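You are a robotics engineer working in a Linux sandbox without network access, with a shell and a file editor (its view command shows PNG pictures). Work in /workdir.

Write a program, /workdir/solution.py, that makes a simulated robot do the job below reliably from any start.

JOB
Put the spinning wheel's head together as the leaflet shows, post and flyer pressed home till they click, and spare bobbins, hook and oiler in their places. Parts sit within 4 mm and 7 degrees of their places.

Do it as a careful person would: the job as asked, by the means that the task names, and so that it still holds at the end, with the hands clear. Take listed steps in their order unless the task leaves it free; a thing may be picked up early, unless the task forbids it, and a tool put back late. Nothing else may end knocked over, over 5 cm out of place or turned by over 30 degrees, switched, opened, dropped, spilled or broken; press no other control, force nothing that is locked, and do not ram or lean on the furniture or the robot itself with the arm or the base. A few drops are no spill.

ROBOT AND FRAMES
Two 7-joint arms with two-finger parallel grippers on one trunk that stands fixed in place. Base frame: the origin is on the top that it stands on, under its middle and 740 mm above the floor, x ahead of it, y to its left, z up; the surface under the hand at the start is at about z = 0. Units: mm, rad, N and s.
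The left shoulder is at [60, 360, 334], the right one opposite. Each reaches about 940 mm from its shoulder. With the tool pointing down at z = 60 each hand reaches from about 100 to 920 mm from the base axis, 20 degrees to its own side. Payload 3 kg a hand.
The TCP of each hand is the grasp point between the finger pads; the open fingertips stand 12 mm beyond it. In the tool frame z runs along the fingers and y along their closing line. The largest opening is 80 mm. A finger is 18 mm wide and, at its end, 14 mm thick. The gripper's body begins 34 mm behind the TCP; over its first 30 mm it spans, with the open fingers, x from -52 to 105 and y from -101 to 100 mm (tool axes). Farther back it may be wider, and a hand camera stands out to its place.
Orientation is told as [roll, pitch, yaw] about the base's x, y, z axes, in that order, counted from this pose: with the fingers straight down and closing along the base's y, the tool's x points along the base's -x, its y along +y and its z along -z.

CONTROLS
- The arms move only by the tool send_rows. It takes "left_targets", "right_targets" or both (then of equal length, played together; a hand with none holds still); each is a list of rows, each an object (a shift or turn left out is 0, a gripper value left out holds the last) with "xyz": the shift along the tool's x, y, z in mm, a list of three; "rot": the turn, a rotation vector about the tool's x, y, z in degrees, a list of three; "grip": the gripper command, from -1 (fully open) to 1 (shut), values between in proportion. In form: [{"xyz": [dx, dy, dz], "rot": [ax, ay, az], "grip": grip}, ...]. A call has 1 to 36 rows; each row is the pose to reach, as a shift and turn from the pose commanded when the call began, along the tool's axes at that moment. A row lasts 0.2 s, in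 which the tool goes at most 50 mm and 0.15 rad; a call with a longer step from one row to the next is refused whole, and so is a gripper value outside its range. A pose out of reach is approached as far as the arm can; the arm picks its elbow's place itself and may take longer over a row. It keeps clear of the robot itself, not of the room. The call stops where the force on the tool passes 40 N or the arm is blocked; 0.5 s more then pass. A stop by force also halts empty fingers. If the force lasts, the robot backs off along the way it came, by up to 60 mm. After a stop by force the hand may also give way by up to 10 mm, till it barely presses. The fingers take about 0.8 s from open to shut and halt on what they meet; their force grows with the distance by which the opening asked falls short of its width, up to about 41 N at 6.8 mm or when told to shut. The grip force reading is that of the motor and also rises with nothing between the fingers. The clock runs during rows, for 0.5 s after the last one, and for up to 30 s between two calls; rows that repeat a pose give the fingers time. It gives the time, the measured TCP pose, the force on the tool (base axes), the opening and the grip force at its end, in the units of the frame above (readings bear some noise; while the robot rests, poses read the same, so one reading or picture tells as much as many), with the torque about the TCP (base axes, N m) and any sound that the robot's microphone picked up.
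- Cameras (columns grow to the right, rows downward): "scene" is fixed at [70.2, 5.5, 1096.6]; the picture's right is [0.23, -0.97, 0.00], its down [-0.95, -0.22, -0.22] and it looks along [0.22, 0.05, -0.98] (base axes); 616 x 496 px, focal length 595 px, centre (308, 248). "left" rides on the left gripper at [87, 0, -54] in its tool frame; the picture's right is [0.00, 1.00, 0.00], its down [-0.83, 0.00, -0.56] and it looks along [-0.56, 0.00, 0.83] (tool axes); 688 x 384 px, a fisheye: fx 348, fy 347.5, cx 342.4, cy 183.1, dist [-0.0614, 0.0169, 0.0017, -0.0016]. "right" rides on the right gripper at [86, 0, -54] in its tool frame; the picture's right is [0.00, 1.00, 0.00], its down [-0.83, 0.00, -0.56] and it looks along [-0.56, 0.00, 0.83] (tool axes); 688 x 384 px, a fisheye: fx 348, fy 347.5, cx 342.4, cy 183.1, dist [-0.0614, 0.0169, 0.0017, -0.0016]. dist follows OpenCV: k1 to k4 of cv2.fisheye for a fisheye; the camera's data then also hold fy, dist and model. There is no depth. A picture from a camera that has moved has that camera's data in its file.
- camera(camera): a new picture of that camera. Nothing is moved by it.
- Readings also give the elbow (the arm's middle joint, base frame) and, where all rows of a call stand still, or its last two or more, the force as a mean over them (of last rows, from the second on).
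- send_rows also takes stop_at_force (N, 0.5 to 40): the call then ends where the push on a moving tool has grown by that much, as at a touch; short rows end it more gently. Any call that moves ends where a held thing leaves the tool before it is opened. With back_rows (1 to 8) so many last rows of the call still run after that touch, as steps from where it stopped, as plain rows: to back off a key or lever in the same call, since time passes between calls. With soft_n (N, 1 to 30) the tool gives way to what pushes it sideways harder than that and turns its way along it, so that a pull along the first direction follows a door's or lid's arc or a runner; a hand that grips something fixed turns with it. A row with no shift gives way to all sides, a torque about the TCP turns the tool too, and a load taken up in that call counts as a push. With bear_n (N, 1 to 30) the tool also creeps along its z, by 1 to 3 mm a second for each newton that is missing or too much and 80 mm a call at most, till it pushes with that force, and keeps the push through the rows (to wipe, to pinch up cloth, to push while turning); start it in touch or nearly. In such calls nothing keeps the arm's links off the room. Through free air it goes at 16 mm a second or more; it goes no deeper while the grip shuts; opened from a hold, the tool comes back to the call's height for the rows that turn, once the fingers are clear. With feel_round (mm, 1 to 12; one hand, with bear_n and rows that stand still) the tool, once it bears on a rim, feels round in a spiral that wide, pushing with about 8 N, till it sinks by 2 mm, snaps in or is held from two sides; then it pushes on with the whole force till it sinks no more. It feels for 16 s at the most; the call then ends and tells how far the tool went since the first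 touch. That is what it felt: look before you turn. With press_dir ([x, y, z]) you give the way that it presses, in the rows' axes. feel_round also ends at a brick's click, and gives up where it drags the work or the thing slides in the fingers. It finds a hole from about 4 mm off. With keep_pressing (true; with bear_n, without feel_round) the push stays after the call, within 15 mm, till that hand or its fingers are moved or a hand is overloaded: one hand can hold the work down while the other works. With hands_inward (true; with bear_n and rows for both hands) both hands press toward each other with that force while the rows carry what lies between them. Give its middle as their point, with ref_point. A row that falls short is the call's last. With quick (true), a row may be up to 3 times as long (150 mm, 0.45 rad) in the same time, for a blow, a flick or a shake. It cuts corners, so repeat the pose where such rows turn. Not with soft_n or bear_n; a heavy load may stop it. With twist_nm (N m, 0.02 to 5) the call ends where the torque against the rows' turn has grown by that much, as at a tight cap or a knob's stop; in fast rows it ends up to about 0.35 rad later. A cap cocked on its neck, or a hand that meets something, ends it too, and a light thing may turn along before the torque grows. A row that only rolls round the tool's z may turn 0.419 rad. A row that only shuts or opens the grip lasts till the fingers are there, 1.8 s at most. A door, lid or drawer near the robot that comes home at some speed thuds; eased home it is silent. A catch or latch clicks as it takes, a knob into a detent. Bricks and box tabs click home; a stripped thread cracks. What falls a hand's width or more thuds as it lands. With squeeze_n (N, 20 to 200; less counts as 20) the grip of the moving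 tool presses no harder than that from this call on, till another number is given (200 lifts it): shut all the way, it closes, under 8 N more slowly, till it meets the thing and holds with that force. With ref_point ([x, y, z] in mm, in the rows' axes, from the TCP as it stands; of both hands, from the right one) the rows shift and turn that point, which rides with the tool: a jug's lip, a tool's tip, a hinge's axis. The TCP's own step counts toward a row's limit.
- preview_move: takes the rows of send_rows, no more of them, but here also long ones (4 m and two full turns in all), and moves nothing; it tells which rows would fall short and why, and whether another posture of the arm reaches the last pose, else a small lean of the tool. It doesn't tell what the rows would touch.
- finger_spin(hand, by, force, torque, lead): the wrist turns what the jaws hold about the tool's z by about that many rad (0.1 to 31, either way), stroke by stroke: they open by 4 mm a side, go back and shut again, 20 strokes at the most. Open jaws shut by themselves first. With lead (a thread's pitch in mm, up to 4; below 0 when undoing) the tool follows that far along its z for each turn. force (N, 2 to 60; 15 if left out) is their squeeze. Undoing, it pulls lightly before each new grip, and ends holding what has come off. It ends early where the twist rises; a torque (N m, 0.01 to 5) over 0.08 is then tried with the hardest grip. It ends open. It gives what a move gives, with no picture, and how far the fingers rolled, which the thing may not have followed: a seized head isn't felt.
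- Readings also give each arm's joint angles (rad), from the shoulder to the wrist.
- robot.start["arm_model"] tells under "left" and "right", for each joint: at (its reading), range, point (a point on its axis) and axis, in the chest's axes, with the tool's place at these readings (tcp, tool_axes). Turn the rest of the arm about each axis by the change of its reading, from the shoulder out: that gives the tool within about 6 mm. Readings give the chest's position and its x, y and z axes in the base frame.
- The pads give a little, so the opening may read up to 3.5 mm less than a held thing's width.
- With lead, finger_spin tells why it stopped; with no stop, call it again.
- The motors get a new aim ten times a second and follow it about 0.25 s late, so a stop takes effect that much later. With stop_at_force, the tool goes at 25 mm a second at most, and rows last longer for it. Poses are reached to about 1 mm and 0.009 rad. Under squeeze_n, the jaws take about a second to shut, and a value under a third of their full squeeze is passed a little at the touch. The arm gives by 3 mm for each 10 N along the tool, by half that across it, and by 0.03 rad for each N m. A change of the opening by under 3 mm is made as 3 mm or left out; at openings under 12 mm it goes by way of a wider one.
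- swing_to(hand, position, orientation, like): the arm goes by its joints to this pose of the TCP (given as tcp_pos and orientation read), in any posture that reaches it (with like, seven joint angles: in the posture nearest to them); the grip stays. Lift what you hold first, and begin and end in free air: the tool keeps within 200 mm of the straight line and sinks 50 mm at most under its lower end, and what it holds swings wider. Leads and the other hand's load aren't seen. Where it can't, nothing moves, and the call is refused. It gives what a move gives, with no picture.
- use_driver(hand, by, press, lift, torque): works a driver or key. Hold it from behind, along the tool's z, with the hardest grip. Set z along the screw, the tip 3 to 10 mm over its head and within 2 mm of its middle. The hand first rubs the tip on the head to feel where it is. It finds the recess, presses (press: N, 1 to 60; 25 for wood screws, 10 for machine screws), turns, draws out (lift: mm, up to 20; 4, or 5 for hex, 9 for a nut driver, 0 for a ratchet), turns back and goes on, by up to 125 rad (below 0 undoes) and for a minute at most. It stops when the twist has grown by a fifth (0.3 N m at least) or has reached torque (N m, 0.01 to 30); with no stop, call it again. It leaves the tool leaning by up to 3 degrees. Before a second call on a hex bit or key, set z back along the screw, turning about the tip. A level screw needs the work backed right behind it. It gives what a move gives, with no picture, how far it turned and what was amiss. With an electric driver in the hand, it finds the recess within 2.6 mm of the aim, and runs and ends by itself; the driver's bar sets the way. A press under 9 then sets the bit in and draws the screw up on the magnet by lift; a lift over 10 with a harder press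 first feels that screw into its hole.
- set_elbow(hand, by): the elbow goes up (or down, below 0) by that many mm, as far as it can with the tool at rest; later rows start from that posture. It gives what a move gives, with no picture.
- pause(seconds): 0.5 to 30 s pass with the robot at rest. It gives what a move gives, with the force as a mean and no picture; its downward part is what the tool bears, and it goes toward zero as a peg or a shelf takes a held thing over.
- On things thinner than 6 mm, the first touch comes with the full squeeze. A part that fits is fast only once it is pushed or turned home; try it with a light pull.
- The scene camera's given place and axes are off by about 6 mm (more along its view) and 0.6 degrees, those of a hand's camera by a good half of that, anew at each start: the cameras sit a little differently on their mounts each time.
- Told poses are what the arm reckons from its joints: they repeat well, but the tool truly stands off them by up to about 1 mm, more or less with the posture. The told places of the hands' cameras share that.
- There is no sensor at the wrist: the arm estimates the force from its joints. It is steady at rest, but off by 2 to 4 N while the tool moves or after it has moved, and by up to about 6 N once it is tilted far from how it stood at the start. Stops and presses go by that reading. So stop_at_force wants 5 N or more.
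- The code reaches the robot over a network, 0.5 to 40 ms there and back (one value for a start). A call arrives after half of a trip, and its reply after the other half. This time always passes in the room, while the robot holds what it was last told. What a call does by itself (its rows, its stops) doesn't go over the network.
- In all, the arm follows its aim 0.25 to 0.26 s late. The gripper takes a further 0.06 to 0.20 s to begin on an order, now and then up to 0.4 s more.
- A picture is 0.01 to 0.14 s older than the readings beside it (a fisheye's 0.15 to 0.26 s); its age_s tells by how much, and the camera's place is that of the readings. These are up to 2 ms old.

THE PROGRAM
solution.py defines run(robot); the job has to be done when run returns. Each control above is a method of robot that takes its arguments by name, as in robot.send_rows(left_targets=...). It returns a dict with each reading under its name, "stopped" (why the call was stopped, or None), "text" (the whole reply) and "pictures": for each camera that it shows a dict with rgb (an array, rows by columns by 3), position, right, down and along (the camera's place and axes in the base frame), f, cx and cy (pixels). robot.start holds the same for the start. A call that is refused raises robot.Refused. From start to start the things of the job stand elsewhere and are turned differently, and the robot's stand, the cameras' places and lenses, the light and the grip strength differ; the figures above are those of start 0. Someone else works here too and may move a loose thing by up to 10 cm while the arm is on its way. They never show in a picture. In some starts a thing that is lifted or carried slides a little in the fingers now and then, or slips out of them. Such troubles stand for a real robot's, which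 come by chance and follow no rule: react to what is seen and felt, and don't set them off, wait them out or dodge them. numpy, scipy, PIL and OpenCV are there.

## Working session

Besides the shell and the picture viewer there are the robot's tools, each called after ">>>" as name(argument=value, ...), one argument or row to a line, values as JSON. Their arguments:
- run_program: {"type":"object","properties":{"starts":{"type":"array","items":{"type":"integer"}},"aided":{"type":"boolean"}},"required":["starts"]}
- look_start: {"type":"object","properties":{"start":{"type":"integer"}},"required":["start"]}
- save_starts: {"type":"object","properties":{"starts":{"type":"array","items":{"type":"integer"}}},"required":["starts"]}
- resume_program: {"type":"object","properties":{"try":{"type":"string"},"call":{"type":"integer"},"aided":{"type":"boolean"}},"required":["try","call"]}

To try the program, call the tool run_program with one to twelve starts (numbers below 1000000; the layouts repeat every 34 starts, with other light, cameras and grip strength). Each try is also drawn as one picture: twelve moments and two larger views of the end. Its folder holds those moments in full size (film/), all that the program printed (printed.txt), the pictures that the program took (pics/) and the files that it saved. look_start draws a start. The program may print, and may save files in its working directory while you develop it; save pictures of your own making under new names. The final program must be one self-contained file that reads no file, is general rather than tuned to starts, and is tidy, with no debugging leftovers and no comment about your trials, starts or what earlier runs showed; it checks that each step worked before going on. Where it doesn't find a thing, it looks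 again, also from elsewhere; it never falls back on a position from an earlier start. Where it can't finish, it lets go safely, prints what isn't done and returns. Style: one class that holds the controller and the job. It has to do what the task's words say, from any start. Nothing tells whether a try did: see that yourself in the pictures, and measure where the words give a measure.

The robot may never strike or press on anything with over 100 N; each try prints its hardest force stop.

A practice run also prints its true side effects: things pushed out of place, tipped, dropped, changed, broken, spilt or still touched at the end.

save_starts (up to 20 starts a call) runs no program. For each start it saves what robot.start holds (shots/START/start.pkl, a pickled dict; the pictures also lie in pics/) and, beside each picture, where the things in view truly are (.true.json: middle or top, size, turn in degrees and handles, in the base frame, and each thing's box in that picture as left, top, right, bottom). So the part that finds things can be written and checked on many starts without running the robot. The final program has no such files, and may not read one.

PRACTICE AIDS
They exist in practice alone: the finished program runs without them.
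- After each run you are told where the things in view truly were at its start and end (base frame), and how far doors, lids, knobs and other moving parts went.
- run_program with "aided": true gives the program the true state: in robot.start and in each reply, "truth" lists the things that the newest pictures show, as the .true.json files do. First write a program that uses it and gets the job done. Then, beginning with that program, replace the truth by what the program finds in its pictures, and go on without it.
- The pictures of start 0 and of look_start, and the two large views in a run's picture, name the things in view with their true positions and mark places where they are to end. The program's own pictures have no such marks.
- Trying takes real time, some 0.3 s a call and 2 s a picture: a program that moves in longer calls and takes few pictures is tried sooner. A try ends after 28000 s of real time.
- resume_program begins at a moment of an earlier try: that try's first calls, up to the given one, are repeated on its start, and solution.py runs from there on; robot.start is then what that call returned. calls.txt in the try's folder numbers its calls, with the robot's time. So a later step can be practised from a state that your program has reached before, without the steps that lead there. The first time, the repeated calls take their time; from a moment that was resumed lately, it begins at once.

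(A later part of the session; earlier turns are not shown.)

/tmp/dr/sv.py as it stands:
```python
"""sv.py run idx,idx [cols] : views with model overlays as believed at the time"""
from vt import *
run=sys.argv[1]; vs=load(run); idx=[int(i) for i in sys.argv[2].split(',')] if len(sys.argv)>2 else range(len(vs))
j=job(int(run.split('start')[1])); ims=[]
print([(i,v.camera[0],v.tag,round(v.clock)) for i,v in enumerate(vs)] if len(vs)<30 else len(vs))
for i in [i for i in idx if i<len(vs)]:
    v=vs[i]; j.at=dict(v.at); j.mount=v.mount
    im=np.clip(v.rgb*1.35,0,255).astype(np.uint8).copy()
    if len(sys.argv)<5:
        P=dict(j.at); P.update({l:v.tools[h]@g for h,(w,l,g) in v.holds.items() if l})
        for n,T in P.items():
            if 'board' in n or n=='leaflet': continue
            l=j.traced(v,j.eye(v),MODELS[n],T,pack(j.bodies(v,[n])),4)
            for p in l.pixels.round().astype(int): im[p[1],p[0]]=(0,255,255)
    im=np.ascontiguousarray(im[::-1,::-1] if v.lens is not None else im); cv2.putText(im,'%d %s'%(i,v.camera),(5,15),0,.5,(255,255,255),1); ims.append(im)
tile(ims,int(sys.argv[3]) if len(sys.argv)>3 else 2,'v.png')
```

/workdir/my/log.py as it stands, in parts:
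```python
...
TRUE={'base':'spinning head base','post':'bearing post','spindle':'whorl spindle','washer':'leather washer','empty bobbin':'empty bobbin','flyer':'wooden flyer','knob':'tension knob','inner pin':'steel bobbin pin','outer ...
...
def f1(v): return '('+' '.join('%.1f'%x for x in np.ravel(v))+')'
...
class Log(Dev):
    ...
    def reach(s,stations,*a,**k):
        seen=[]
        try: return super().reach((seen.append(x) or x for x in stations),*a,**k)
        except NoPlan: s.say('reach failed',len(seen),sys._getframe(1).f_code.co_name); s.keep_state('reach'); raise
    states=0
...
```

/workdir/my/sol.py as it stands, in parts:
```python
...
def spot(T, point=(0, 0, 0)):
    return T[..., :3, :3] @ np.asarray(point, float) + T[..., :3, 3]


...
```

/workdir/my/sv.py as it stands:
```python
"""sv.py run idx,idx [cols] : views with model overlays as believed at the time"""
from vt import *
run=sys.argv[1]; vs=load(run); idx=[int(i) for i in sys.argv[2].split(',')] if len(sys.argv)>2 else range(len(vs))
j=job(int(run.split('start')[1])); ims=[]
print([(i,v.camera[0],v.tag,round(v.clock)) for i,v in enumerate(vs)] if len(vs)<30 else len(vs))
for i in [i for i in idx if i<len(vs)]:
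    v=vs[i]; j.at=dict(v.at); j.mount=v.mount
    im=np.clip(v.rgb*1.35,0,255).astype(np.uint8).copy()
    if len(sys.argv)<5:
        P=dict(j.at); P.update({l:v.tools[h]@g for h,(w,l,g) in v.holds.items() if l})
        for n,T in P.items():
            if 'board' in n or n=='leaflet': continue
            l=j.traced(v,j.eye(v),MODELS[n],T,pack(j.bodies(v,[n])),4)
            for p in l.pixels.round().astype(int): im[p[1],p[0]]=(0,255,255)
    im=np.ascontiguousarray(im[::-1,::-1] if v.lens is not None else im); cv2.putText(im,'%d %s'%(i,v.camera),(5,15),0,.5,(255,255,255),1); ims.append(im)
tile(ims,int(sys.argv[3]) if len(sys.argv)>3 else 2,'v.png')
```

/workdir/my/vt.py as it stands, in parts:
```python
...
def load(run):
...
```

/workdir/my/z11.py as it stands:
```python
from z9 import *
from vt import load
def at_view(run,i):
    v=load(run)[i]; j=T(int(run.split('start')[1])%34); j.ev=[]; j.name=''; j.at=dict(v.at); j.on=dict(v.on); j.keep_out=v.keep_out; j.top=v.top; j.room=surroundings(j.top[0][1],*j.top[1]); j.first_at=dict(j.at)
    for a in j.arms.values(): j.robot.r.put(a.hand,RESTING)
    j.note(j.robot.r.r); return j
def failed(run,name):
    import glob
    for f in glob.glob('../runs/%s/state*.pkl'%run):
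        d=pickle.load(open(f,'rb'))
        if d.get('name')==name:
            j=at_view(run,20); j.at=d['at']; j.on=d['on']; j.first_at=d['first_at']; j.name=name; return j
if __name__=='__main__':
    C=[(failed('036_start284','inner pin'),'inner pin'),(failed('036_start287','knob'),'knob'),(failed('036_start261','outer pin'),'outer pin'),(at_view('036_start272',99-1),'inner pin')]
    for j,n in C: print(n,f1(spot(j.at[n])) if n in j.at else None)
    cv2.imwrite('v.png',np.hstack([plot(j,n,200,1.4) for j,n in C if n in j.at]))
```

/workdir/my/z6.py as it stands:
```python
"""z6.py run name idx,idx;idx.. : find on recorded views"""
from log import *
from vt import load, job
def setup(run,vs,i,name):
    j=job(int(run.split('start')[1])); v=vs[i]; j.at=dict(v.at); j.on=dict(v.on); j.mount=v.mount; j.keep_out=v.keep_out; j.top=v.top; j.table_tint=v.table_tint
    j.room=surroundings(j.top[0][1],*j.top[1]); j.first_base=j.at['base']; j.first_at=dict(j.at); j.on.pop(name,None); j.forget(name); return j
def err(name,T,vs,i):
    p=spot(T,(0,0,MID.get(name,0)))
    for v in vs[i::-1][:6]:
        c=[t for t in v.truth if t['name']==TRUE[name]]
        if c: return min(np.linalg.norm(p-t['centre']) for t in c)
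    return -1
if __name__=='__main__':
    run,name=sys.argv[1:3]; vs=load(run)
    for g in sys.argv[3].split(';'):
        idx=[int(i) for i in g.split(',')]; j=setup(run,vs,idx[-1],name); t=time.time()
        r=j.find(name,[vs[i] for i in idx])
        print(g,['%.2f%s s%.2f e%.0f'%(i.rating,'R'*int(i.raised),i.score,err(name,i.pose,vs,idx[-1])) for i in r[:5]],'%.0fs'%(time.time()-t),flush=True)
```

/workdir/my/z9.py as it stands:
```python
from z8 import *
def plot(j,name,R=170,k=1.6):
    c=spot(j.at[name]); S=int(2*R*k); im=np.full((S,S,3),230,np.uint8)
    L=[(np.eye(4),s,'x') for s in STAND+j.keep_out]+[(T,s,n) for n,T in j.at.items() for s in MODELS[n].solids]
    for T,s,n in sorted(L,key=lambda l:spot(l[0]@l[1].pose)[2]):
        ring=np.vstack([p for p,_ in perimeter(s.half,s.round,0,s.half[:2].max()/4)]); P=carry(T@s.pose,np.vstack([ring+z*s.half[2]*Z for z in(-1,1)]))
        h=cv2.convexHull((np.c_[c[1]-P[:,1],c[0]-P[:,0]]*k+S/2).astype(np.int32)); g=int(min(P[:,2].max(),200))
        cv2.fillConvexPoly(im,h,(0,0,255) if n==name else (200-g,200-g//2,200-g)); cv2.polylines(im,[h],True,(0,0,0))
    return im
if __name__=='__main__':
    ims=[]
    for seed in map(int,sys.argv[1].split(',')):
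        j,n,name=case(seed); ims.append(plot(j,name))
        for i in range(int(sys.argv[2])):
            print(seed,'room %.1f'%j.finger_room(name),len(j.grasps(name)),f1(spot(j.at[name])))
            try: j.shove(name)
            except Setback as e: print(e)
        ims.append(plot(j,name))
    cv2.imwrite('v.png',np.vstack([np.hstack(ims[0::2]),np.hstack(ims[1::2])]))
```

View /workdir/my/v.png

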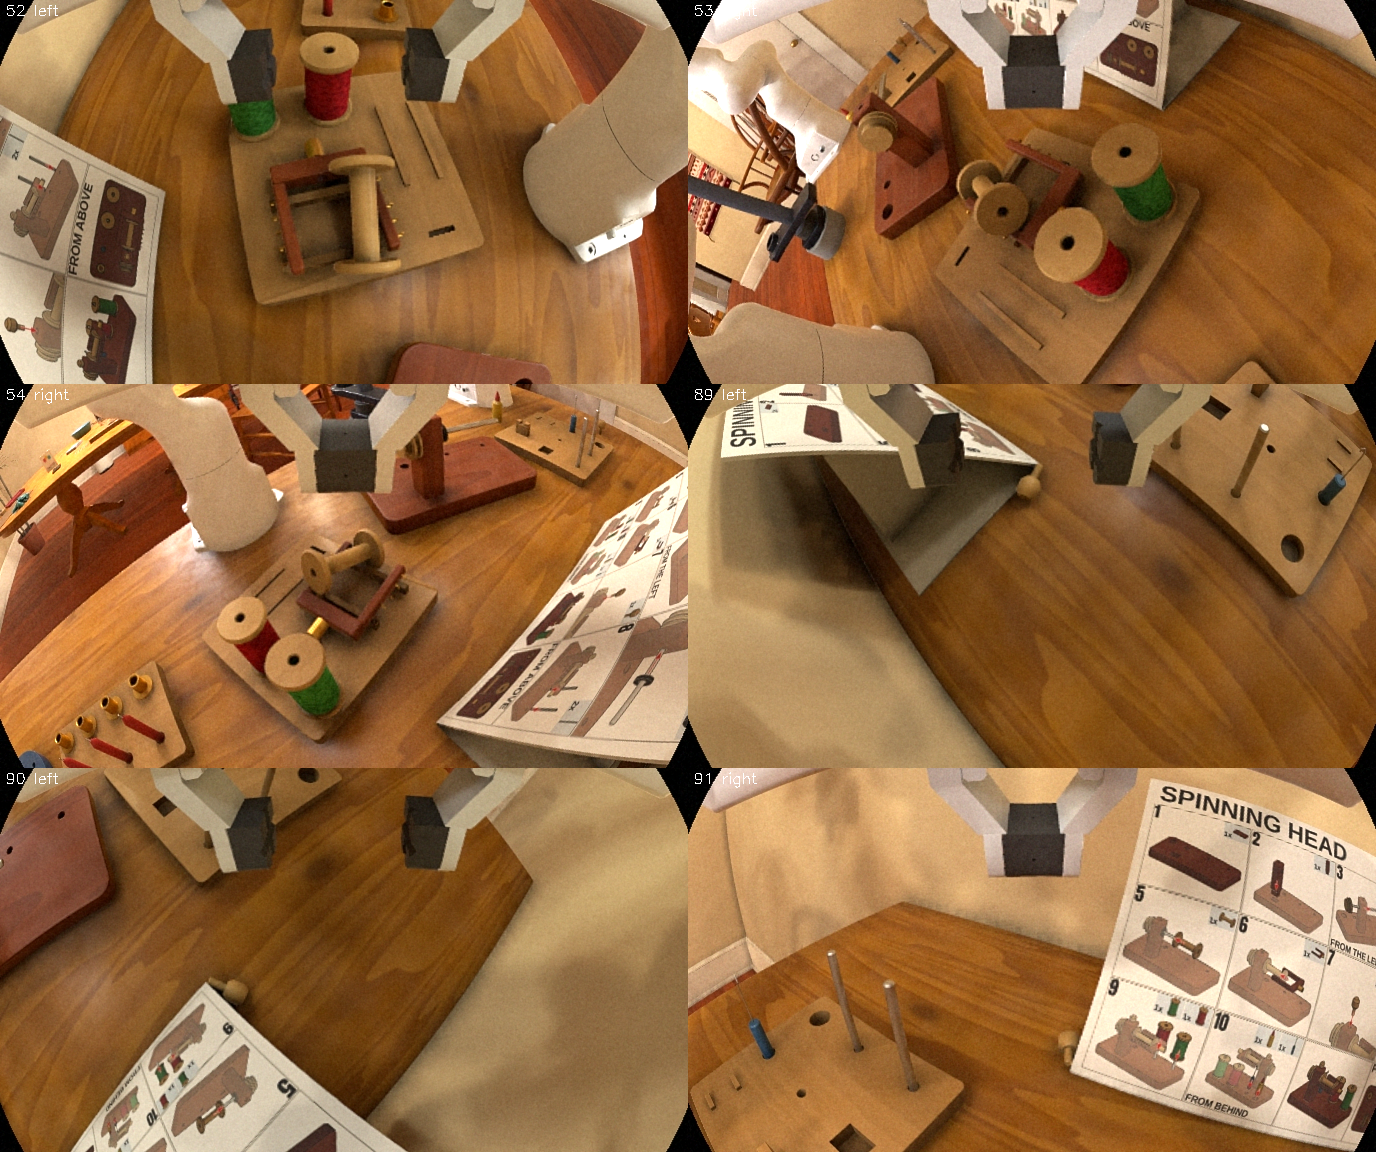

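```bash
cd /workdir/my; export OMP_NUM_THREADS=1 OPENBLAS_NUM_THREADS=1; sed -i "s/        except NoPlan: s.say('reach failed',len(seen),sys._getframe(1).f_code.co_name); s.keep_state('reach'); raise/        except NoPlan:\n            if seen or sys._getframe(1).f_code.co_name not in('shove','sweep'): s.say('reach failed',len(seen),sys._getframe(1).f_code.co_name); s.keep_state('reach')\n            raise/" log.py; python3 - <<'Q'
s=open('z11.py').read(); s=s[:s.index("if __name__")]+'''CASES=[('036_start284',89,'inner pin'),('036_start287',104,'knob'),('036_start261',96,'outer pin'),('036_start272',83,'inner pin'),('036_start290',111,'red bobbin'),('036_start281',50,'spindle'),('036_start287',44,'spindle'),('035_start249',63,'inner pin')]
def get(k):
    r,i,n=CASES[k]; j=at_view(r,min(i,len(load(r))-1)); j.name=n; return j,n
if __name__=='__main__':
    C=[get(k) for k in range(len(CASES))]
    for j,n in C: print(n,f1(spot(j.at[n])) if n in j.at else None)
    I=[plot(j,n,200,1.2) for j,n in C]
    cv2.imwrite('v.png',np.vstack([np.hstack(I[:4]),np.hstack(I[4:])]))
'''
open('z11.py','w').write(s)
Q
python3 z11.py; cd ../runs;  F='refit|in_place|SEE_TO| PUT|took|given up|LAY_ASIDE|enter|aim |DETOUR|state|failed 0 shove'; grep -v -E "$F" 036_start272/log.txt | cut -c1-150 | awk '$1>1020' | head -60;  grep -v -E "$F" 036_start290/log.txt | cut -c1-150 | awk '$1>1256' | head -60
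```

```text
inner pin (305.2 278.9 32.1)
knob (379.4 256.1 22.0)
outer pin (41.9 -25.9 4.0)
inner pin (336.6 255.2 22.5)
red bobbin (133.3 -252.8 26.4)
spindle (212.6 -246.7 28.9)
spindle (390.7 380.1 28.3)
inner pin (367.7 304.8 34.8)
 1050 #409 v83     LOCATE inner pin
 1056 #412 v84      find inner pin 1 0.32 raised (360.3 230.4 22.0) err(-0.7 0.4 -2.0) tilt 90 0.32 0.32 0.20 3s
 1065 #414 v85      find inner pin 1 0.37 raised (358.9 232.0 22.0) err(-2.1 2.0 -2.0) tilt 90 0.37 0.31 0.22 2s
 1075 #417 v86      find inner pin 2 0.56 raised (361.3 234.6 17.0) err(0.3 4.6 -7.0) tilt 90 0.45 0.42 0.35 3s
 1075 #417 v86   MAKE_WAY inner pin
 1075 #417 v86    SHOVE inner pin
 1115 #422 v86     LOCATE spindle board
 1118 #424 v87      find spindle board 1 0.53  (331.9 335.6 0.0) err(-0.1 -0.4 0.0) tilt 0 dyaw -0.6 0.53 0.32 0.19 4s
 1125 #426 v88      find spindle board 1 0.47  (331.0 334.5 0.0) err(-1.0 -1.5 0.0) tilt 0 dyaw -0.5 0.47 0.25 2s
 1125 #426 v88     LOCATE inner pin
 1130 #428 v89      find inner pin 1 0.28 raised (371.0 252.4 23.7) err(1.0 -1.6 -0.3) tilt 90 0.27 0.24 0.29 3s
 1136 #430 v90      find inner pin 1 0.37 raised (371.3 256.3 22.0) err(1.3 2.3 -2.0) tilt 90 0.37 0.33 0.17 2s
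 1143 #432 v91      find inner pin 2 0.44 raised (371.3 257.4 18.2) err(1.3 3.4 -5.8) tilt 90 0.37 0.30 0.26 3s
 1143 #432 v91   MAKE_WAY inner pin
 1143 #432 v91    SHOVE inner pin
 1143 #432 v91   >>> Setback with the inner pin: no hand can take the inner pin.
 1143 #432 v91   MAKE_WAY inner pin
 1143 #432 v91    TAKE outer pin right hold 4 False (0.0 0.0 48.0) (0.5 0.0 -0.9) 8 0.0
 1177 #436 v92    fit outer pin (-0.3 0.4 -0.1 0.0 0.0 0.0) sup 0.73 n 323 err(-0.5 0.4 -0.2) tilt 0
 1183 #440 v92    SET_DOWN right (233.2 80.1 34.0)
 1193 #445 v92     let go outer pin F (0.8 0.4 -0.3) w 7.5 rel (-9.6 -89.9 -31.9)
 1195 #448 v93     fit outer pin (-1.5 -0.5 -0.1 0.3 -0.0 -0.4) sup 0.78 n 388 err(-0.3 -0.4 -0.1) tilt 90
 1195 #448 v93   TAKE inner pin right hold 26 False (-10.4 0.0 50.8) (1.0 0.0 -0.3) 8 0.0
 1204 #452 v94   fit inner pin (1.5 -1.1 -0.0 -0.0 0.0 -3.6) sup 0.24 n 271 err(2.7 2.3 -5.8) tilt 90
 1204 #452 v94   LOCATE inner pin
 1207 #454 v95    find inner pin 1 0.32 raised (363.4 256.2 18.2) err(-6.6 2.2 -5.8) tilt 90 0.30 0.25 0.19 2s
 1217 #456 v96    find inner pin 1 0.45 raised (366.9 248.1 17.5) err(-3.1 -5.9 -6.5) tilt 90 0.35 0.34 0.30 2s
 1225 #458 v97    find inner pin 2 0.33 raised (370.2 252.7 21.9) err(0.2 -1.3 -2.1) tilt 90 0.40 0.32 0.30 4s
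 1225 #458 v97   >>> Setback with the inner pin: the inner pin had moved.
 1225 #458 v97   TAKE inner pin left hold 26 False (-10.4 0.0 50.8) (1.0 0.0 -0.3) 8 0.0
 1252 #468 v98   fit inner pin (1.0 -0.1 -0.0 0.0 -0.0 0.3) sup 0.56 n 320 err(1.2 -1.4 -2.2) tilt 90
 1261 #474 v98    swing refused left 1 [2.23, 0.62, -1.9, 2.52, -2.57, -0.52, 0.61] [2.13, 0.63, -1.73, 2.2, -1.96, 0.08, 0.11]
 1261 #474 v98    REFUSED left [2.229, 0.625, -1.901, 2.519, -2.571, -0.518, 0.609] [2.037, 0.641, -1.552, 1.885, -1.34, 0.676, -0.39] [0.358, -0.51, 
 1262 #475 v98    swing refused left 1 [2.14, 0.62, -1.73, 2.21, -1.93, 0.09, 0.08] [2.04, 0.64, -1.55, 1.88, -1.34, 0.68, -0.39]
 1257 #553 v107      find red bobbin 1 0.48  (130.8 -253.1 25.7) err(-1.2 -0.1 -0.3) tilt 90 0.45 0.43 3s
 1257 #553 v107   MAKE_WAY red bobbin
 1257 #553 v107    SHOVE red bobbin
 1274 #556 v107        ! stopped in row 2 (left hand): the force on the tool changed by as much as w []  F (3.3 6.3 0.2) (0.8 1.3 2.0)
 1276 #557 v107     LOCATE red bobbin
 1281 #560 v108      find red bobbin 1 0.45  (130.7 -253.2 25.7) err(-1.3 0.8 -0.3) tilt 90 0.44 0.43 15s
 1299 #562 v109      find red bobbin 1 0.47  (131.7 -254.0 25.7) err(-0.3 0.0 -0.3) tilt 90 0.46 0.44 2s
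 1299 #562 v109   MAKE_WAY red bobbin
 1299 #562 v109    SHOVE red bobbin
 1316 #566 v109        ! stopped in row 2 (left hand): the force on the tool changed by as much as w []  F (2.7 1.1 2.7) (0.9 1.0 2.6)
 1317 #567 v109     LOCATE red bobbin
 1320 #569 v110      find red bobbin 1 0.33 raised (133.3 -252.8 26.4) err(1.3 -0.8 0.4) tilt 90 0.16 15s
 1339 #571 v111      find red bobbin 1 0.44  (131.7 -253.0 25.7) err(-0.3 -1.0 -0.3) tilt 90 0.42 0.42 2s
 1339 #571 v111   MAKE_WAY red bobbin
 1339 #571 v111    SHOVE red bobbin
 1353 #574 v111        ! stopped in row 2 (left hand): the force on the tool changed by as much as w []  F (1.2 0.3 -1.7) (0.6 1.0 2.3)
 1354 #575 v111     LOCATE red bobbin
 1358 #578 v112      find red bobbin 1 0.47  (128.0 -251.1 25.7) err(0.0 -0.1 -0.3) tilt 90 0.46 0.42 15s
```

View /workdir/my/v.png

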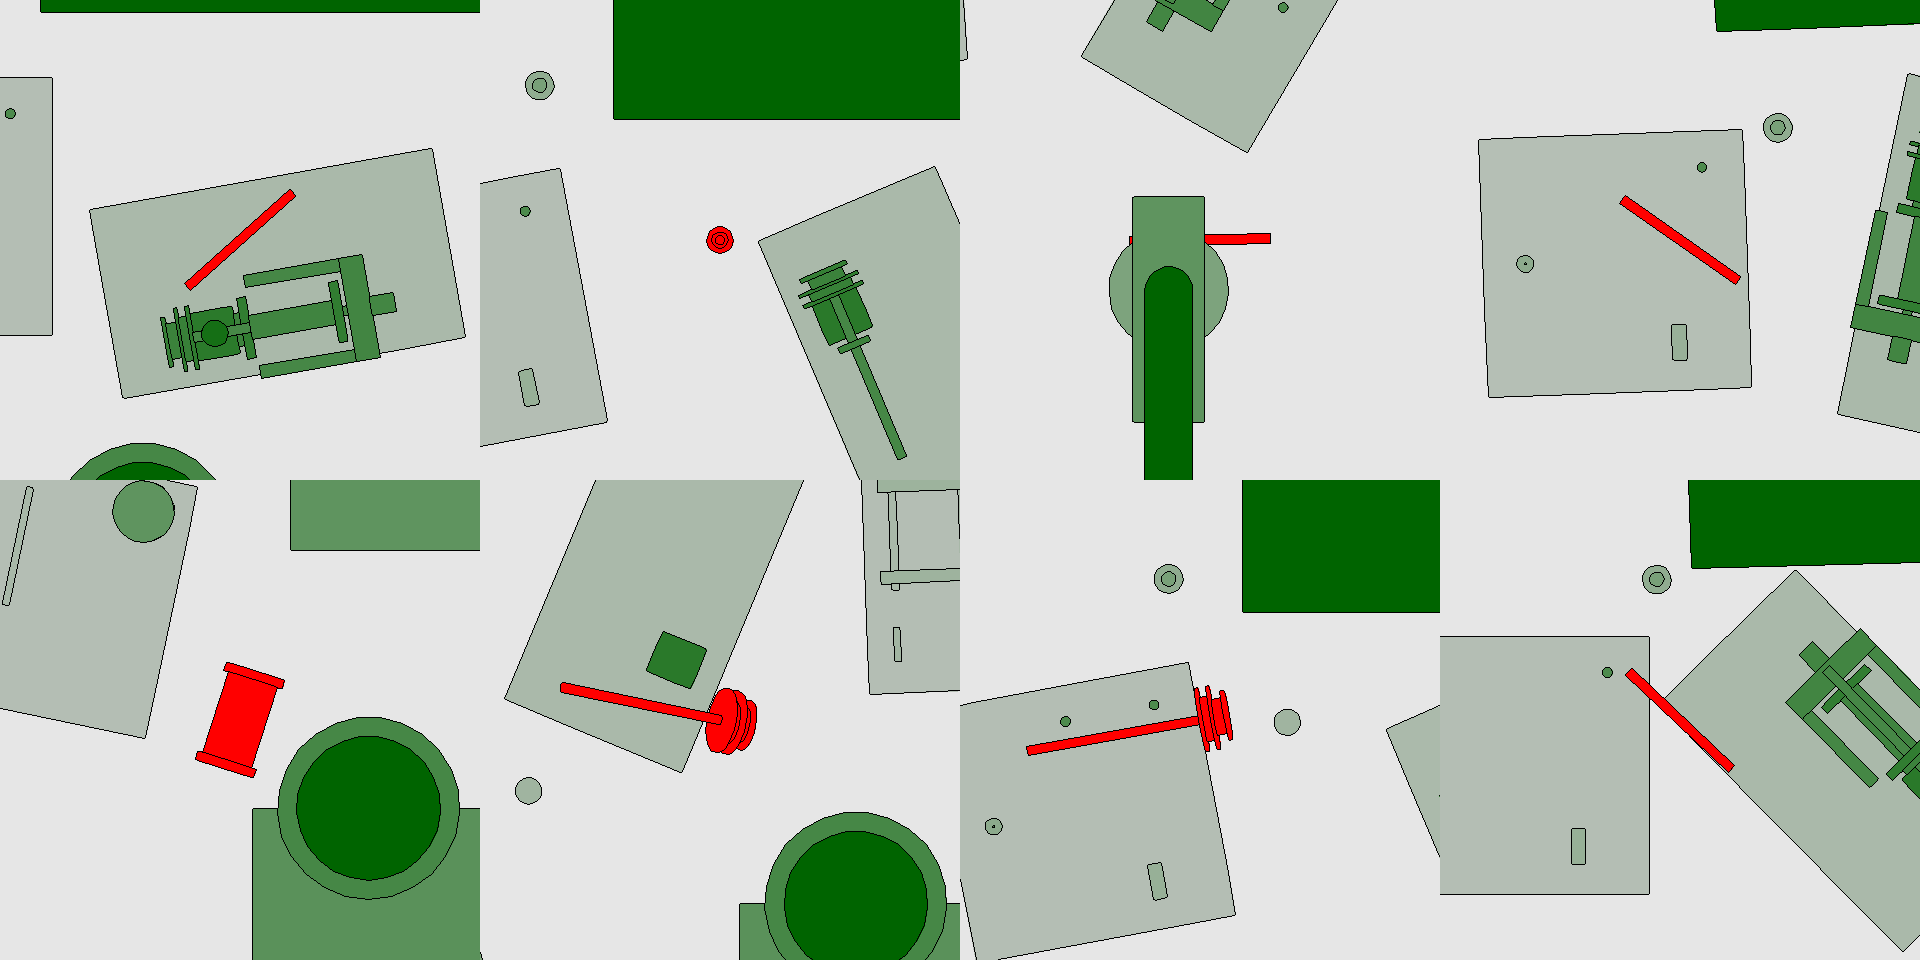

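```bash
cd /workdir/my; export OMP_NUM_THREADS=1 OPENBLAS_NUM_THREADS=1; python3 - <<'Q'
from z6 import *
vs=load('036_start287')
for i in (15,101,103): print([t for t in vs[i].truth if t['name']==TRUE['knob']])
Q
sed -n 544,578p ../runs/036_start290/calls.txt | cut -c1-160; python3 sv.py 036_start290 104,105,107,111 2; F='refit|in_place|SEE_TO| PUT|took|given up|LAY_ASIDE|DETOUR|state|failed 0 shove'; grep -v -E "$F" ../runs/036_start281/log.txt | cut -c1-170 | awk '$1>250' | head -120
```

```text
[{'name': 'tension knob', 'centre': [388.0, 307.0, 20.0], 'size': [22.0, 22.0, 40.0], 'yaw': -32.0, 'tilt': 0, 'foot_top_z': [0.0, 40.0]}]
[{'name': 'tension knob', 'centre': [381.0, 256.0, 20.0], 'size': [22.0, 22.0, 40.0], 'yaw': 23.0, 'tilt': 180, 'foot_top_z': [0.0, 40.0]}]
[{'name': 'tension knob', 'centre': [381.0, 256.0, 20.0], 'size': [22.0, 22.0, 40.0], 'yaw': 23.0, 'tilt': 180, 'foot_top_z': [0.0, 40.0]}]
544 1223.7 s send_rows
545 1225.3 s swing_to
546 1227.8 s send_rows
547 1230.0 s send_rows
548 1231.5 s send_rows
549 1234.8 s swing_to
550 1234.8 s camera
551 1257.2 s swing_to
552 1257.2 s camera
553 1269.7 s swing_to
554 1272.3 s send_rows
555 1273.9 s send_rows
556 1276.0 s send_rows
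557 1279.2 s swing_to
558 1281.2 s swing_to
559 1281.2 s camera
560 1298.9 s swing_to
561 1298.9 s camera
562 1310.8 s swing_to
563 1311.8 s swing_to
564 1314.3 s send_rows
565 1316.1 s send_rows
566 1317.4 s send_rows
567 1319.7 s swing_to
568 1319.7 s camera
569 1338.8 s swing_to
570 1338.8 s camera
571 1348.7 s swing_to
572 1351.2 s send_rows
573 1352.8 s send_rows
574 1354.1 s send_rows
575 1355.9 s swing_to
576 1358.2 s swing_to
577 1358.3 s camera
578 1375.2 s swing_to
113
  262 #89 v23   fit spindle (0.3 -0.2 0.1 -0.2 -0.1 -0.1) sup 0.56 n 635 err(0.1 1.4 0.1) tilt 90
  272 #95 v23    DROP spindle (133.8 -147.6 218.0)
  277 #98 v23    OBSERVE
  277 #98 v23     reach failed 0 observe
  284 #103 v25    aim spindle False W grip (0.0 0.0 0.0 0.0 0.0 0.0) sup 0.30 n 520 base 0 (1.1 0.8 -0.4) sup 0.76 n 233 err(24.0 4.9 8.4) tilt 63 err(0.2 0.0 -0.3) tilt 
  293 #107 v27    enter 1 True F (-0.3 1.5 -0.1)
  293 #107 v27    FEED_SPINDLE right (244.8 -202.2 125.8)
  305 #123 v35    let go spindle F (-0.6 2.4 -0.6) w 7.3 rel (0.7 2.7 -64.1)
  308 #126 v36    fit spindle (0.0 0.0 -0.2 -0.1 0.0 0.0) sup 0.08 n 430 err(4.5 1.6 67.9) tilt 62
  320 #132 v37    fit spindle (0.0 -0.0 -0.3 0.1 0.0 -0.0) sup 0.03 n 870 err(2.2 -5.3 74.9) tilt 69
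  329 #137 v38    fit spindle (-0.0 -0.1 -0.6 -0.1 0.1 0.0) sup 0.09 n 841 err(1.6 -6.7 74.9) tilt 69
  329 #137 v38    LOCATE base
  333 #139 v39     find base 1 0.26  (332.4 -196.8 -0.0) err(0.4 -0.8 -0.0) tilt 0 dyaw -0.0 0.25 2s
  338 #141 v40     find base 1 0.30  (332.3 -197.4 -0.0) err(0.3 -1.4 -0.0) tilt 0 dyaw 0.4 0.28 0.15 2s
  348 #146 v41     find base 2 0.34  (333.2 -196.5 -0.0) err(1.2 -0.5 -0.0) tilt 0 dyaw 0.5 0.34 0.14 4s
  348 #146 v41    LOCATE spindle
  362 #151 v42     find spindle 1 0.24 raised (213.0 -245.9 30.8) err(4.0 -0.1 -3.5) tilt 69 0.19 11s
  378 #154 v43     find spindle 1 0.34 raised (211.2 -247.2 28.1) err(-0.3 -1.6 -1.6) tilt 69 0.30 7s
  392 #157 v44     find spindle 2 0.30 raised (211.5 -247.0 29.4) err(-0.1 -1.6 0.2) tilt 69 0.28 0.17 12s
  408 #159 v45     find spindle 3 0.29 raised (211.7 -246.9 29.9) err(0.1 -1.4 0.5) tilt 69 0.30 0.23 0.16 18s
  433 #161 v46     find spindle 5 0.30 raised (211.6 -246.9 29.9) err(0.3 -0.6 -1.8) tilt 69 0.19 0.17 0.13 25s
  433 #161 v46   >>> Setback with the spindle: the spindle did not stay in its place.
  433 #161 v46   MAKE_WAY spindle
  433 #161 v46    SHOVE spindle
  483 #170 v46     LOCATE spindle
  495 #176 v47      find spindle 1 0.17 raised (203.1 -250.7 29.6) err(-9.3 -5.0 -0.9) tilt 67 0.13 0.13 14s
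  520 #181 v48      find spindle 2 0.24 raised (211.7 -246.9 29.4) err(0.8 -1.5 -1.1) tilt 67 0.28 0.12 20s
  554 #187 v49      find spindle 1 0.28 raised (212.6 -246.7 28.9) err(1.0 -1.8 -0.1) tilt 67 0.25 0.12 6s
  566 #190 v50      find spindle 2 0.33 raised (211.9 -246.0 29.4) err(-0.2 -0.1 -1.9) tilt 67 0.25 0.16 12s
  566 #190 v50   MAKE_WAY spindle
  566 #190 v50    SHOVE spindle
  605 #199 v50     LOCATE spindle
  622 #207 v51      find spindle 1 0.17  (195.1 -291.4 26.8) err(-42.7 -138.3 -20.8) tilt 81 0.12 12s
  640 #209 v52      find spindle 2 0.35 raised (206.0 -268.5 27.2) err(0.4 0.3 1.1) tilt 81 0.16 0.12 20s
  663 #211 v53      find spindle 1 0.33 raised (207.5 -271.2 27.5) err(1.2 -1.7 -1.0) tilt 81 0.22 0.20 0.13 7s
  675 #214 v54      find spindle 2 0.37 raised (208.3 -269.9 29.3) err(1.8 -0.3 -0.3) tilt 81 0.37 0.21 0.15 12s
  675 #214 v54   MAKE_WAY spindle
  675 #214 v54    SHOVE spindle
  713 #221 v54     LOCATE spindle
  724 #226 v55      find spindle 1 0.34 raised (203.7 -288.6 28.8) err(0.8 -1.0 1.6) tilt 84 0.33 0.23 0.12 12s
  745 #229 v56      find spindle 1 0.30 raised (204.0 -288.8 28.4) err(0.9 -1.1 0.4) tilt 84 0.25 0.13 9s
  762 #233 v57      find spindle 2 0.34 raised (204.0 -289.0 28.4) err(0.8 -1.3 0.4) tilt 84 0.34 0.26 0.13 13s
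  762 #233 v57   MAKE_WAY spindle
  762 #233 v57    SHOVE spindle
  794 #239 v57     LOCATE spindle
  798 #242 v58      find spindle 1 0.33 raised (194.3 -292.6 27.6) err(0.4 -1.2 -1.3) tilt 84 0.31 0.18 12s
  812 #244 v59      find spindle 1 0.32 raised (195.4 -292.6 27.3) err(1.3 -1.1 -0.9) tilt 84 0.32 0.29 6s
  823 #247 v60      find spindle 2 0.29 raised (195.0 -292.2 28.3) err(0.8 -0.7 -0.0) tilt 84 0.23 0.20 12s
  838 #249 v61      find spindle 3 0.26 raised (194.9 -292.3 28.2) err(0.6 -0.7 -0.4) tilt 84 0.24 0.25 21s
  867 #253 v62      find spindle 5 0.30 raised (194.9 -292.4 28.1) err(0.7 -0.8 -1.4) tilt 84 0.20 35s
  904 #257 v63      find spindle 6 0.30 raised (194.9 -292.4 28.1) err(0.7 -0.8 -1.4) tilt 84 0.21 0.14 0.12 36s
  904 #257 v63   >>> Setback with the spindle: there is no way to bring the spindle to its place.
  904 #257 v63   TAKE spindle left hold 11 False (0.0 0.0 45.0) (1.0 0.0 0.3) 8 64
  950 #266 v64   fit spindle (-0.4 0.2 0.3 0.6 -0.3 0.5) sup 0.65 n 1345 err(-0.2 -0.4 0.6) tilt 84
  954 #269 v64   LOCATE spindle
  963 #273 v65    find spindle 1 0.31 raised (194.4 -292.2 28.1) err(0.1 -0.7 0.1) tilt 84 0.31 0.30 0.12 14s
  982 #275 v66    find spindle 1 0.31 raised (194.8 -292.7 28.1) err(1.1 -1.4 -0.4) tilt 84 0.28 0.16 0.12 7s
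  994 #278 v67    find spindle 2 0.37 raised (195.7 -292.2 28.8) err(1.1 -0.7 1.4) tilt 84 0.34 0.28 0.13 12s
  994 #278 v67   >>> Setback with the spindle: the fingers met something beside the spindle.
  994 #278 v67   TAKE spindle left hold 11 False (0.0 0.0 45.0) (1.0 0.0 0.3) 8 64
 1019 #283 v68   fit spindle (-2.0 0.2 0.3 -0.3 0.2 0.1) sup 0.65 n 1348 err(-0.9 -0.4 1.4) tilt 84
 1023 #286 v68   LOCATE spindle
 1035 #291 v69    find spindle 1 0.32 raised (194.6 -292.5 27.3) err(0.5 -1.0 -0.8) tilt 84 0.31 0.19 12s
 1050 #293 v70    find spindle 1 0.33 raised (194.9 -292.0 27.6) err(0.9 -0.7 -0.3) tilt 84 0.30 0.32 0.14 6s
 1061 #296 v71    find spindle 2 0.29 raised (195.1 -291.8 29.2) err(1.2 -0.4 1.2) tilt 84 0.29 0.24 12s
 1077 #299 v72    find spindle 3 0.30 raised (195.3 -291.7 28.5) err(1.2 -0.2 -0.2) tilt 84 0.25 0.17 20s
 1108 #304 v73    find spindle 5 0.31 raised (195.4 -291.7 28.5) err(1.2 -0.2 -0.2) tilt 84 0.21 0.13 34s
 1108 #304 v73   >>> Setback with the spindle: the fingers met something beside the spindle.
 1108 #304 v73   TAKE spindle right hold 11 False (0.0 0.0 45.0) (1.0 0.0 0.3) 8 64
 1146 #309 v74   fit spindle (-0.6 1.6 -0.4 0.9 -0.5 0.6) sup 0.66 n 1443 err(0.1 1.6 0.6) tilt 84
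 1152 #313 v74    route right True 6 6s [-0.61, 0.42, 0.31, 2.85, -2.32, -0.41, 0.92] [0.68, 0.22, 0.65, 2.59, -0.21, 1.46, 1.78] other [0.36, -0.5, -1.21, 2.05, -0.5, 1.
 1171 #320 v74    OBSERVE
 1178 #326 v76    aim spindle True W grip (0.6 0.1 0.2 0.0 0.4 0.1) sup 0.74 n 878 base 0 (-0.3 -0.1 -0.5) sup 0.77 n 367 err(1.2 0.7 0.5) tilt 90 err(0.9 -0.9 -0.5) tilt
 1186 #330 v78    enter 1 True F (-2.1 1.2 -1.9)
 1186 #330 v78    FEED_SPINDLE right (245.5 -203.7 125.5)
 1199 #346 v86    let go spindle F (-2.2 1.5 -1.9) w 7.0 rel (0.7 1.0 -63.3)
 1202 #349 v87    fit spindle (0.3 0.5 -1.2 0.8 1.1 0.0) sup 0.24 n 1145 err(1.0 -0.5 -0.5) tilt 89
 1215 #355 v88    fit spindle (0.1 0.4 -0.4 0.5 -0.2 0.0) sup 0.62 n 545 err(-0.5 -2.5 1.1) tilt 89
 1215 #355 v88   BACK_SPINDLE
 1230 #361 v88    spindle out 0.0 err(58.5 -26.7 1.0) tilt 89
 1232 #362 v88   TAKE washer right hold 2 False (9.7 0.0 6.6) (-1.0 0.0 -0.3) 28 5
 1251 #370 v89   fit washer (-0.1 0.4 0.0 0.0 0.0 -0.0) sup 0.90 n 69 err(-0.0 -0.0 0.8) tilt 90
 1261 #376 v89    swing refused right 1 [-0.26, -0.21, -0.21, 2.66, -2.79, -0.52, 0.89] [-0.2, -0.16, -0.05, 2.55, -2.16, 0.03, 0.13]
 1261 #376 v89    REFUSED right [-0.255, -0.213, -0.211, 2.662, -2.787, -0.52, 0.888] [-0.139, -0.108, 0.116, 2.44, -1.537, 0.589, -0.626] [0.354, -0.506, -1.201, 2.053, 
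 1261 #377 v89    swing refused right 0 [-0.26, -0.21, -0.21, 2.66, -2.79, -0.52, 0.89] [-0.23, -0.19, -0.13, 2.61, -2.47, -0.24, 0.51]
 1261 #377 v89      refused half
 1262 #378 v89    swing refused right 0 [-0.26, -0.18, -0.1, 2.6, -2.48, -0.24, 0.51] [-0.2, -0.16, -0.05, 2.55, -2.16, 0.03, 0.13]
 1262 #378 v89      refused half
 1264 #379 v89    swing refused right 1 [-0.18, -0.16, -0.06, 2.55, -2.15, 0.04, 0.12] [-0.14, -0.11, 0.12, 2.44, -1.54, 0.59, -0.63]
 1270 #382 v89    BACK_SPINDLE
```

View /workdir/my/v.png

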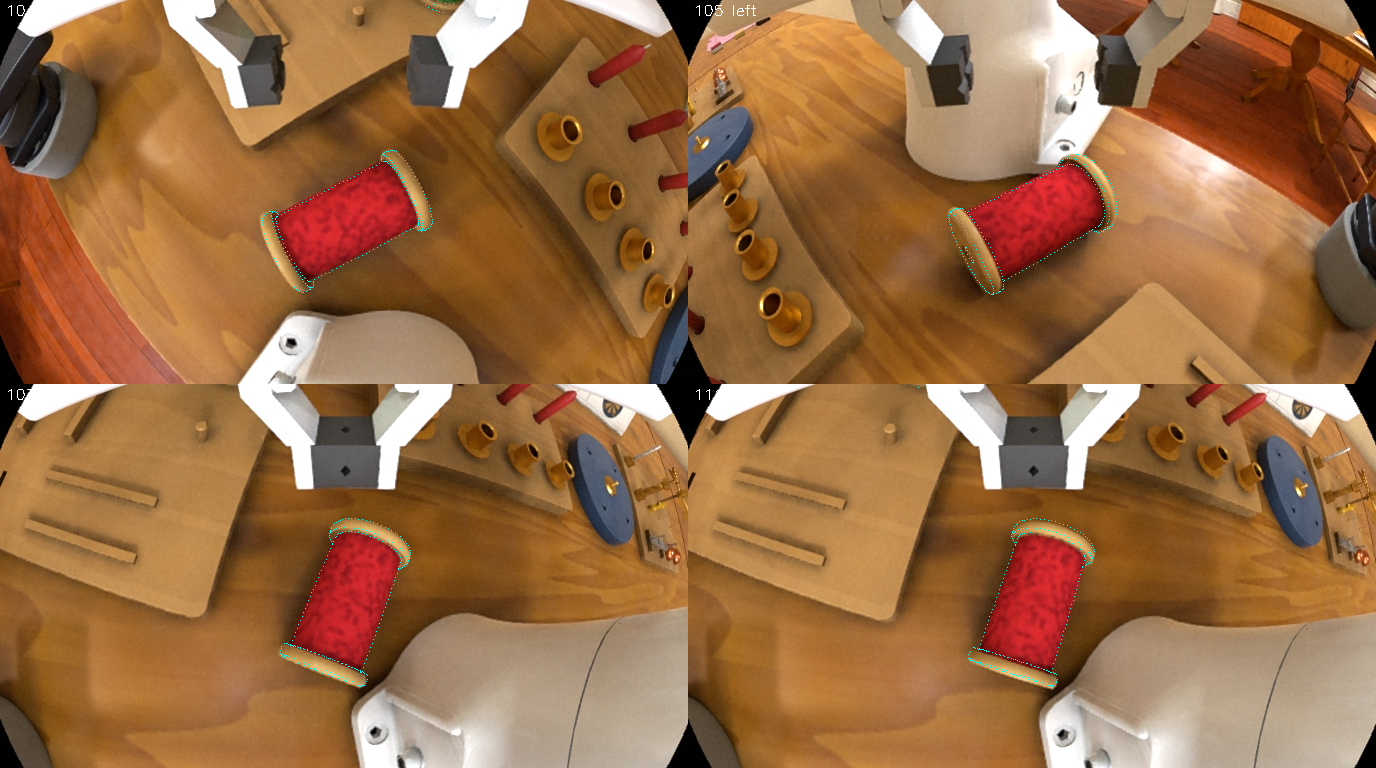

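```bash
cd /workdir/my; ls; wc -l src/*; cat build.sh
```

```text
__pycache__
build.sh
c1.py
c2.py
c3.py
c4.py
c5.py
c6.py
c7.py
c8.py
c9.py
cal0.npy
cal0.py
cal10.pkl
d1.py
d2.py
d27.txt
d31.txt
d33.txt
dall.txt
dev.py
devjob.py
devsol.py
diag.py
dims.py
dry.py
dry1.txt
e1.py
e2.py
e3.py
ed.py
ep.py
exp1.py
exp_gap.py
exp_gap2.py
f1.py
f2.py
f3.py
f4.py
f5.py
fake.py
final.py
ft.py
g1.py
g10.py
g2.py
g3.py
g4.py
g5.py
g6.py
g7.py
g8.py
g8_28.pkl
g9.py
h1.py
h2.py
h3.py
h4.py
hard
hv.py
kin.py
leaf.png
lib.py
log.py
lv.sh
m0.png
m1.png
m2.png
m3.png
m4.png
m5.png
m6.py
meas.py
mon.sh
mont.py
o1.txt
o2.txt
o_emptybobbin.png
o_flyer.png
o_greenbobbin.png
o_hook.png
o_innerpin.png
o_knob.png
o_oiler.png
o_post.png
o_redbobbin.png
o_spindle.png
o_washer.png
p1.py
rails.py
rect.py
sc.py
show.py
sol.py
src
src_022
src_032
src_033
src_034
src_035
st.py
stats.py
sv.py
t.py
t1.py
t10.py
t11.py
t12.py
t13.py
t14.py
t15.py
t16.py
t17.py
t18.py
t2.py
t3.py
t4.py
t5.py
t6.py
t7.py
t8.py
t9.py
tab.py
tab2.py
top.py
v.png
v1.png
vt.py
w0.pkl
w1.py
w2.py
x1.py
x2.py
x3.py
x4.py
x5.py
y1.py
y2.py
y3.py
y4.py
y5.py
y6.py
z1.py
z10.py
z11.py
z2.py
z3.py
z4.py
z5.py
z6.py
z7.py
z8.py
z9.py
   197 src/1_geom.py
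   233 src/2_models.py
   237 src/3_vision.py
   188 src/4_arm.py
   328 src/5_job.py
   131 src/6_see.py
   286 src/6_tfind.py
   184 src/7_handle.py
   548 src/8_do.py
  2332 total
#!/bin/bash
cd /workdir/my; python3 - <<'Q'
import glob
s='\n\n'.join(open(f).read().rstrip('\n')+'\n' for f in sorted(glob.glob('src/*.py')))
open('sol.py','w').write(s)
open('final.py','w').write(''.join(l for l in s.splitlines(True) if '#DBG' not in l))
Q
```

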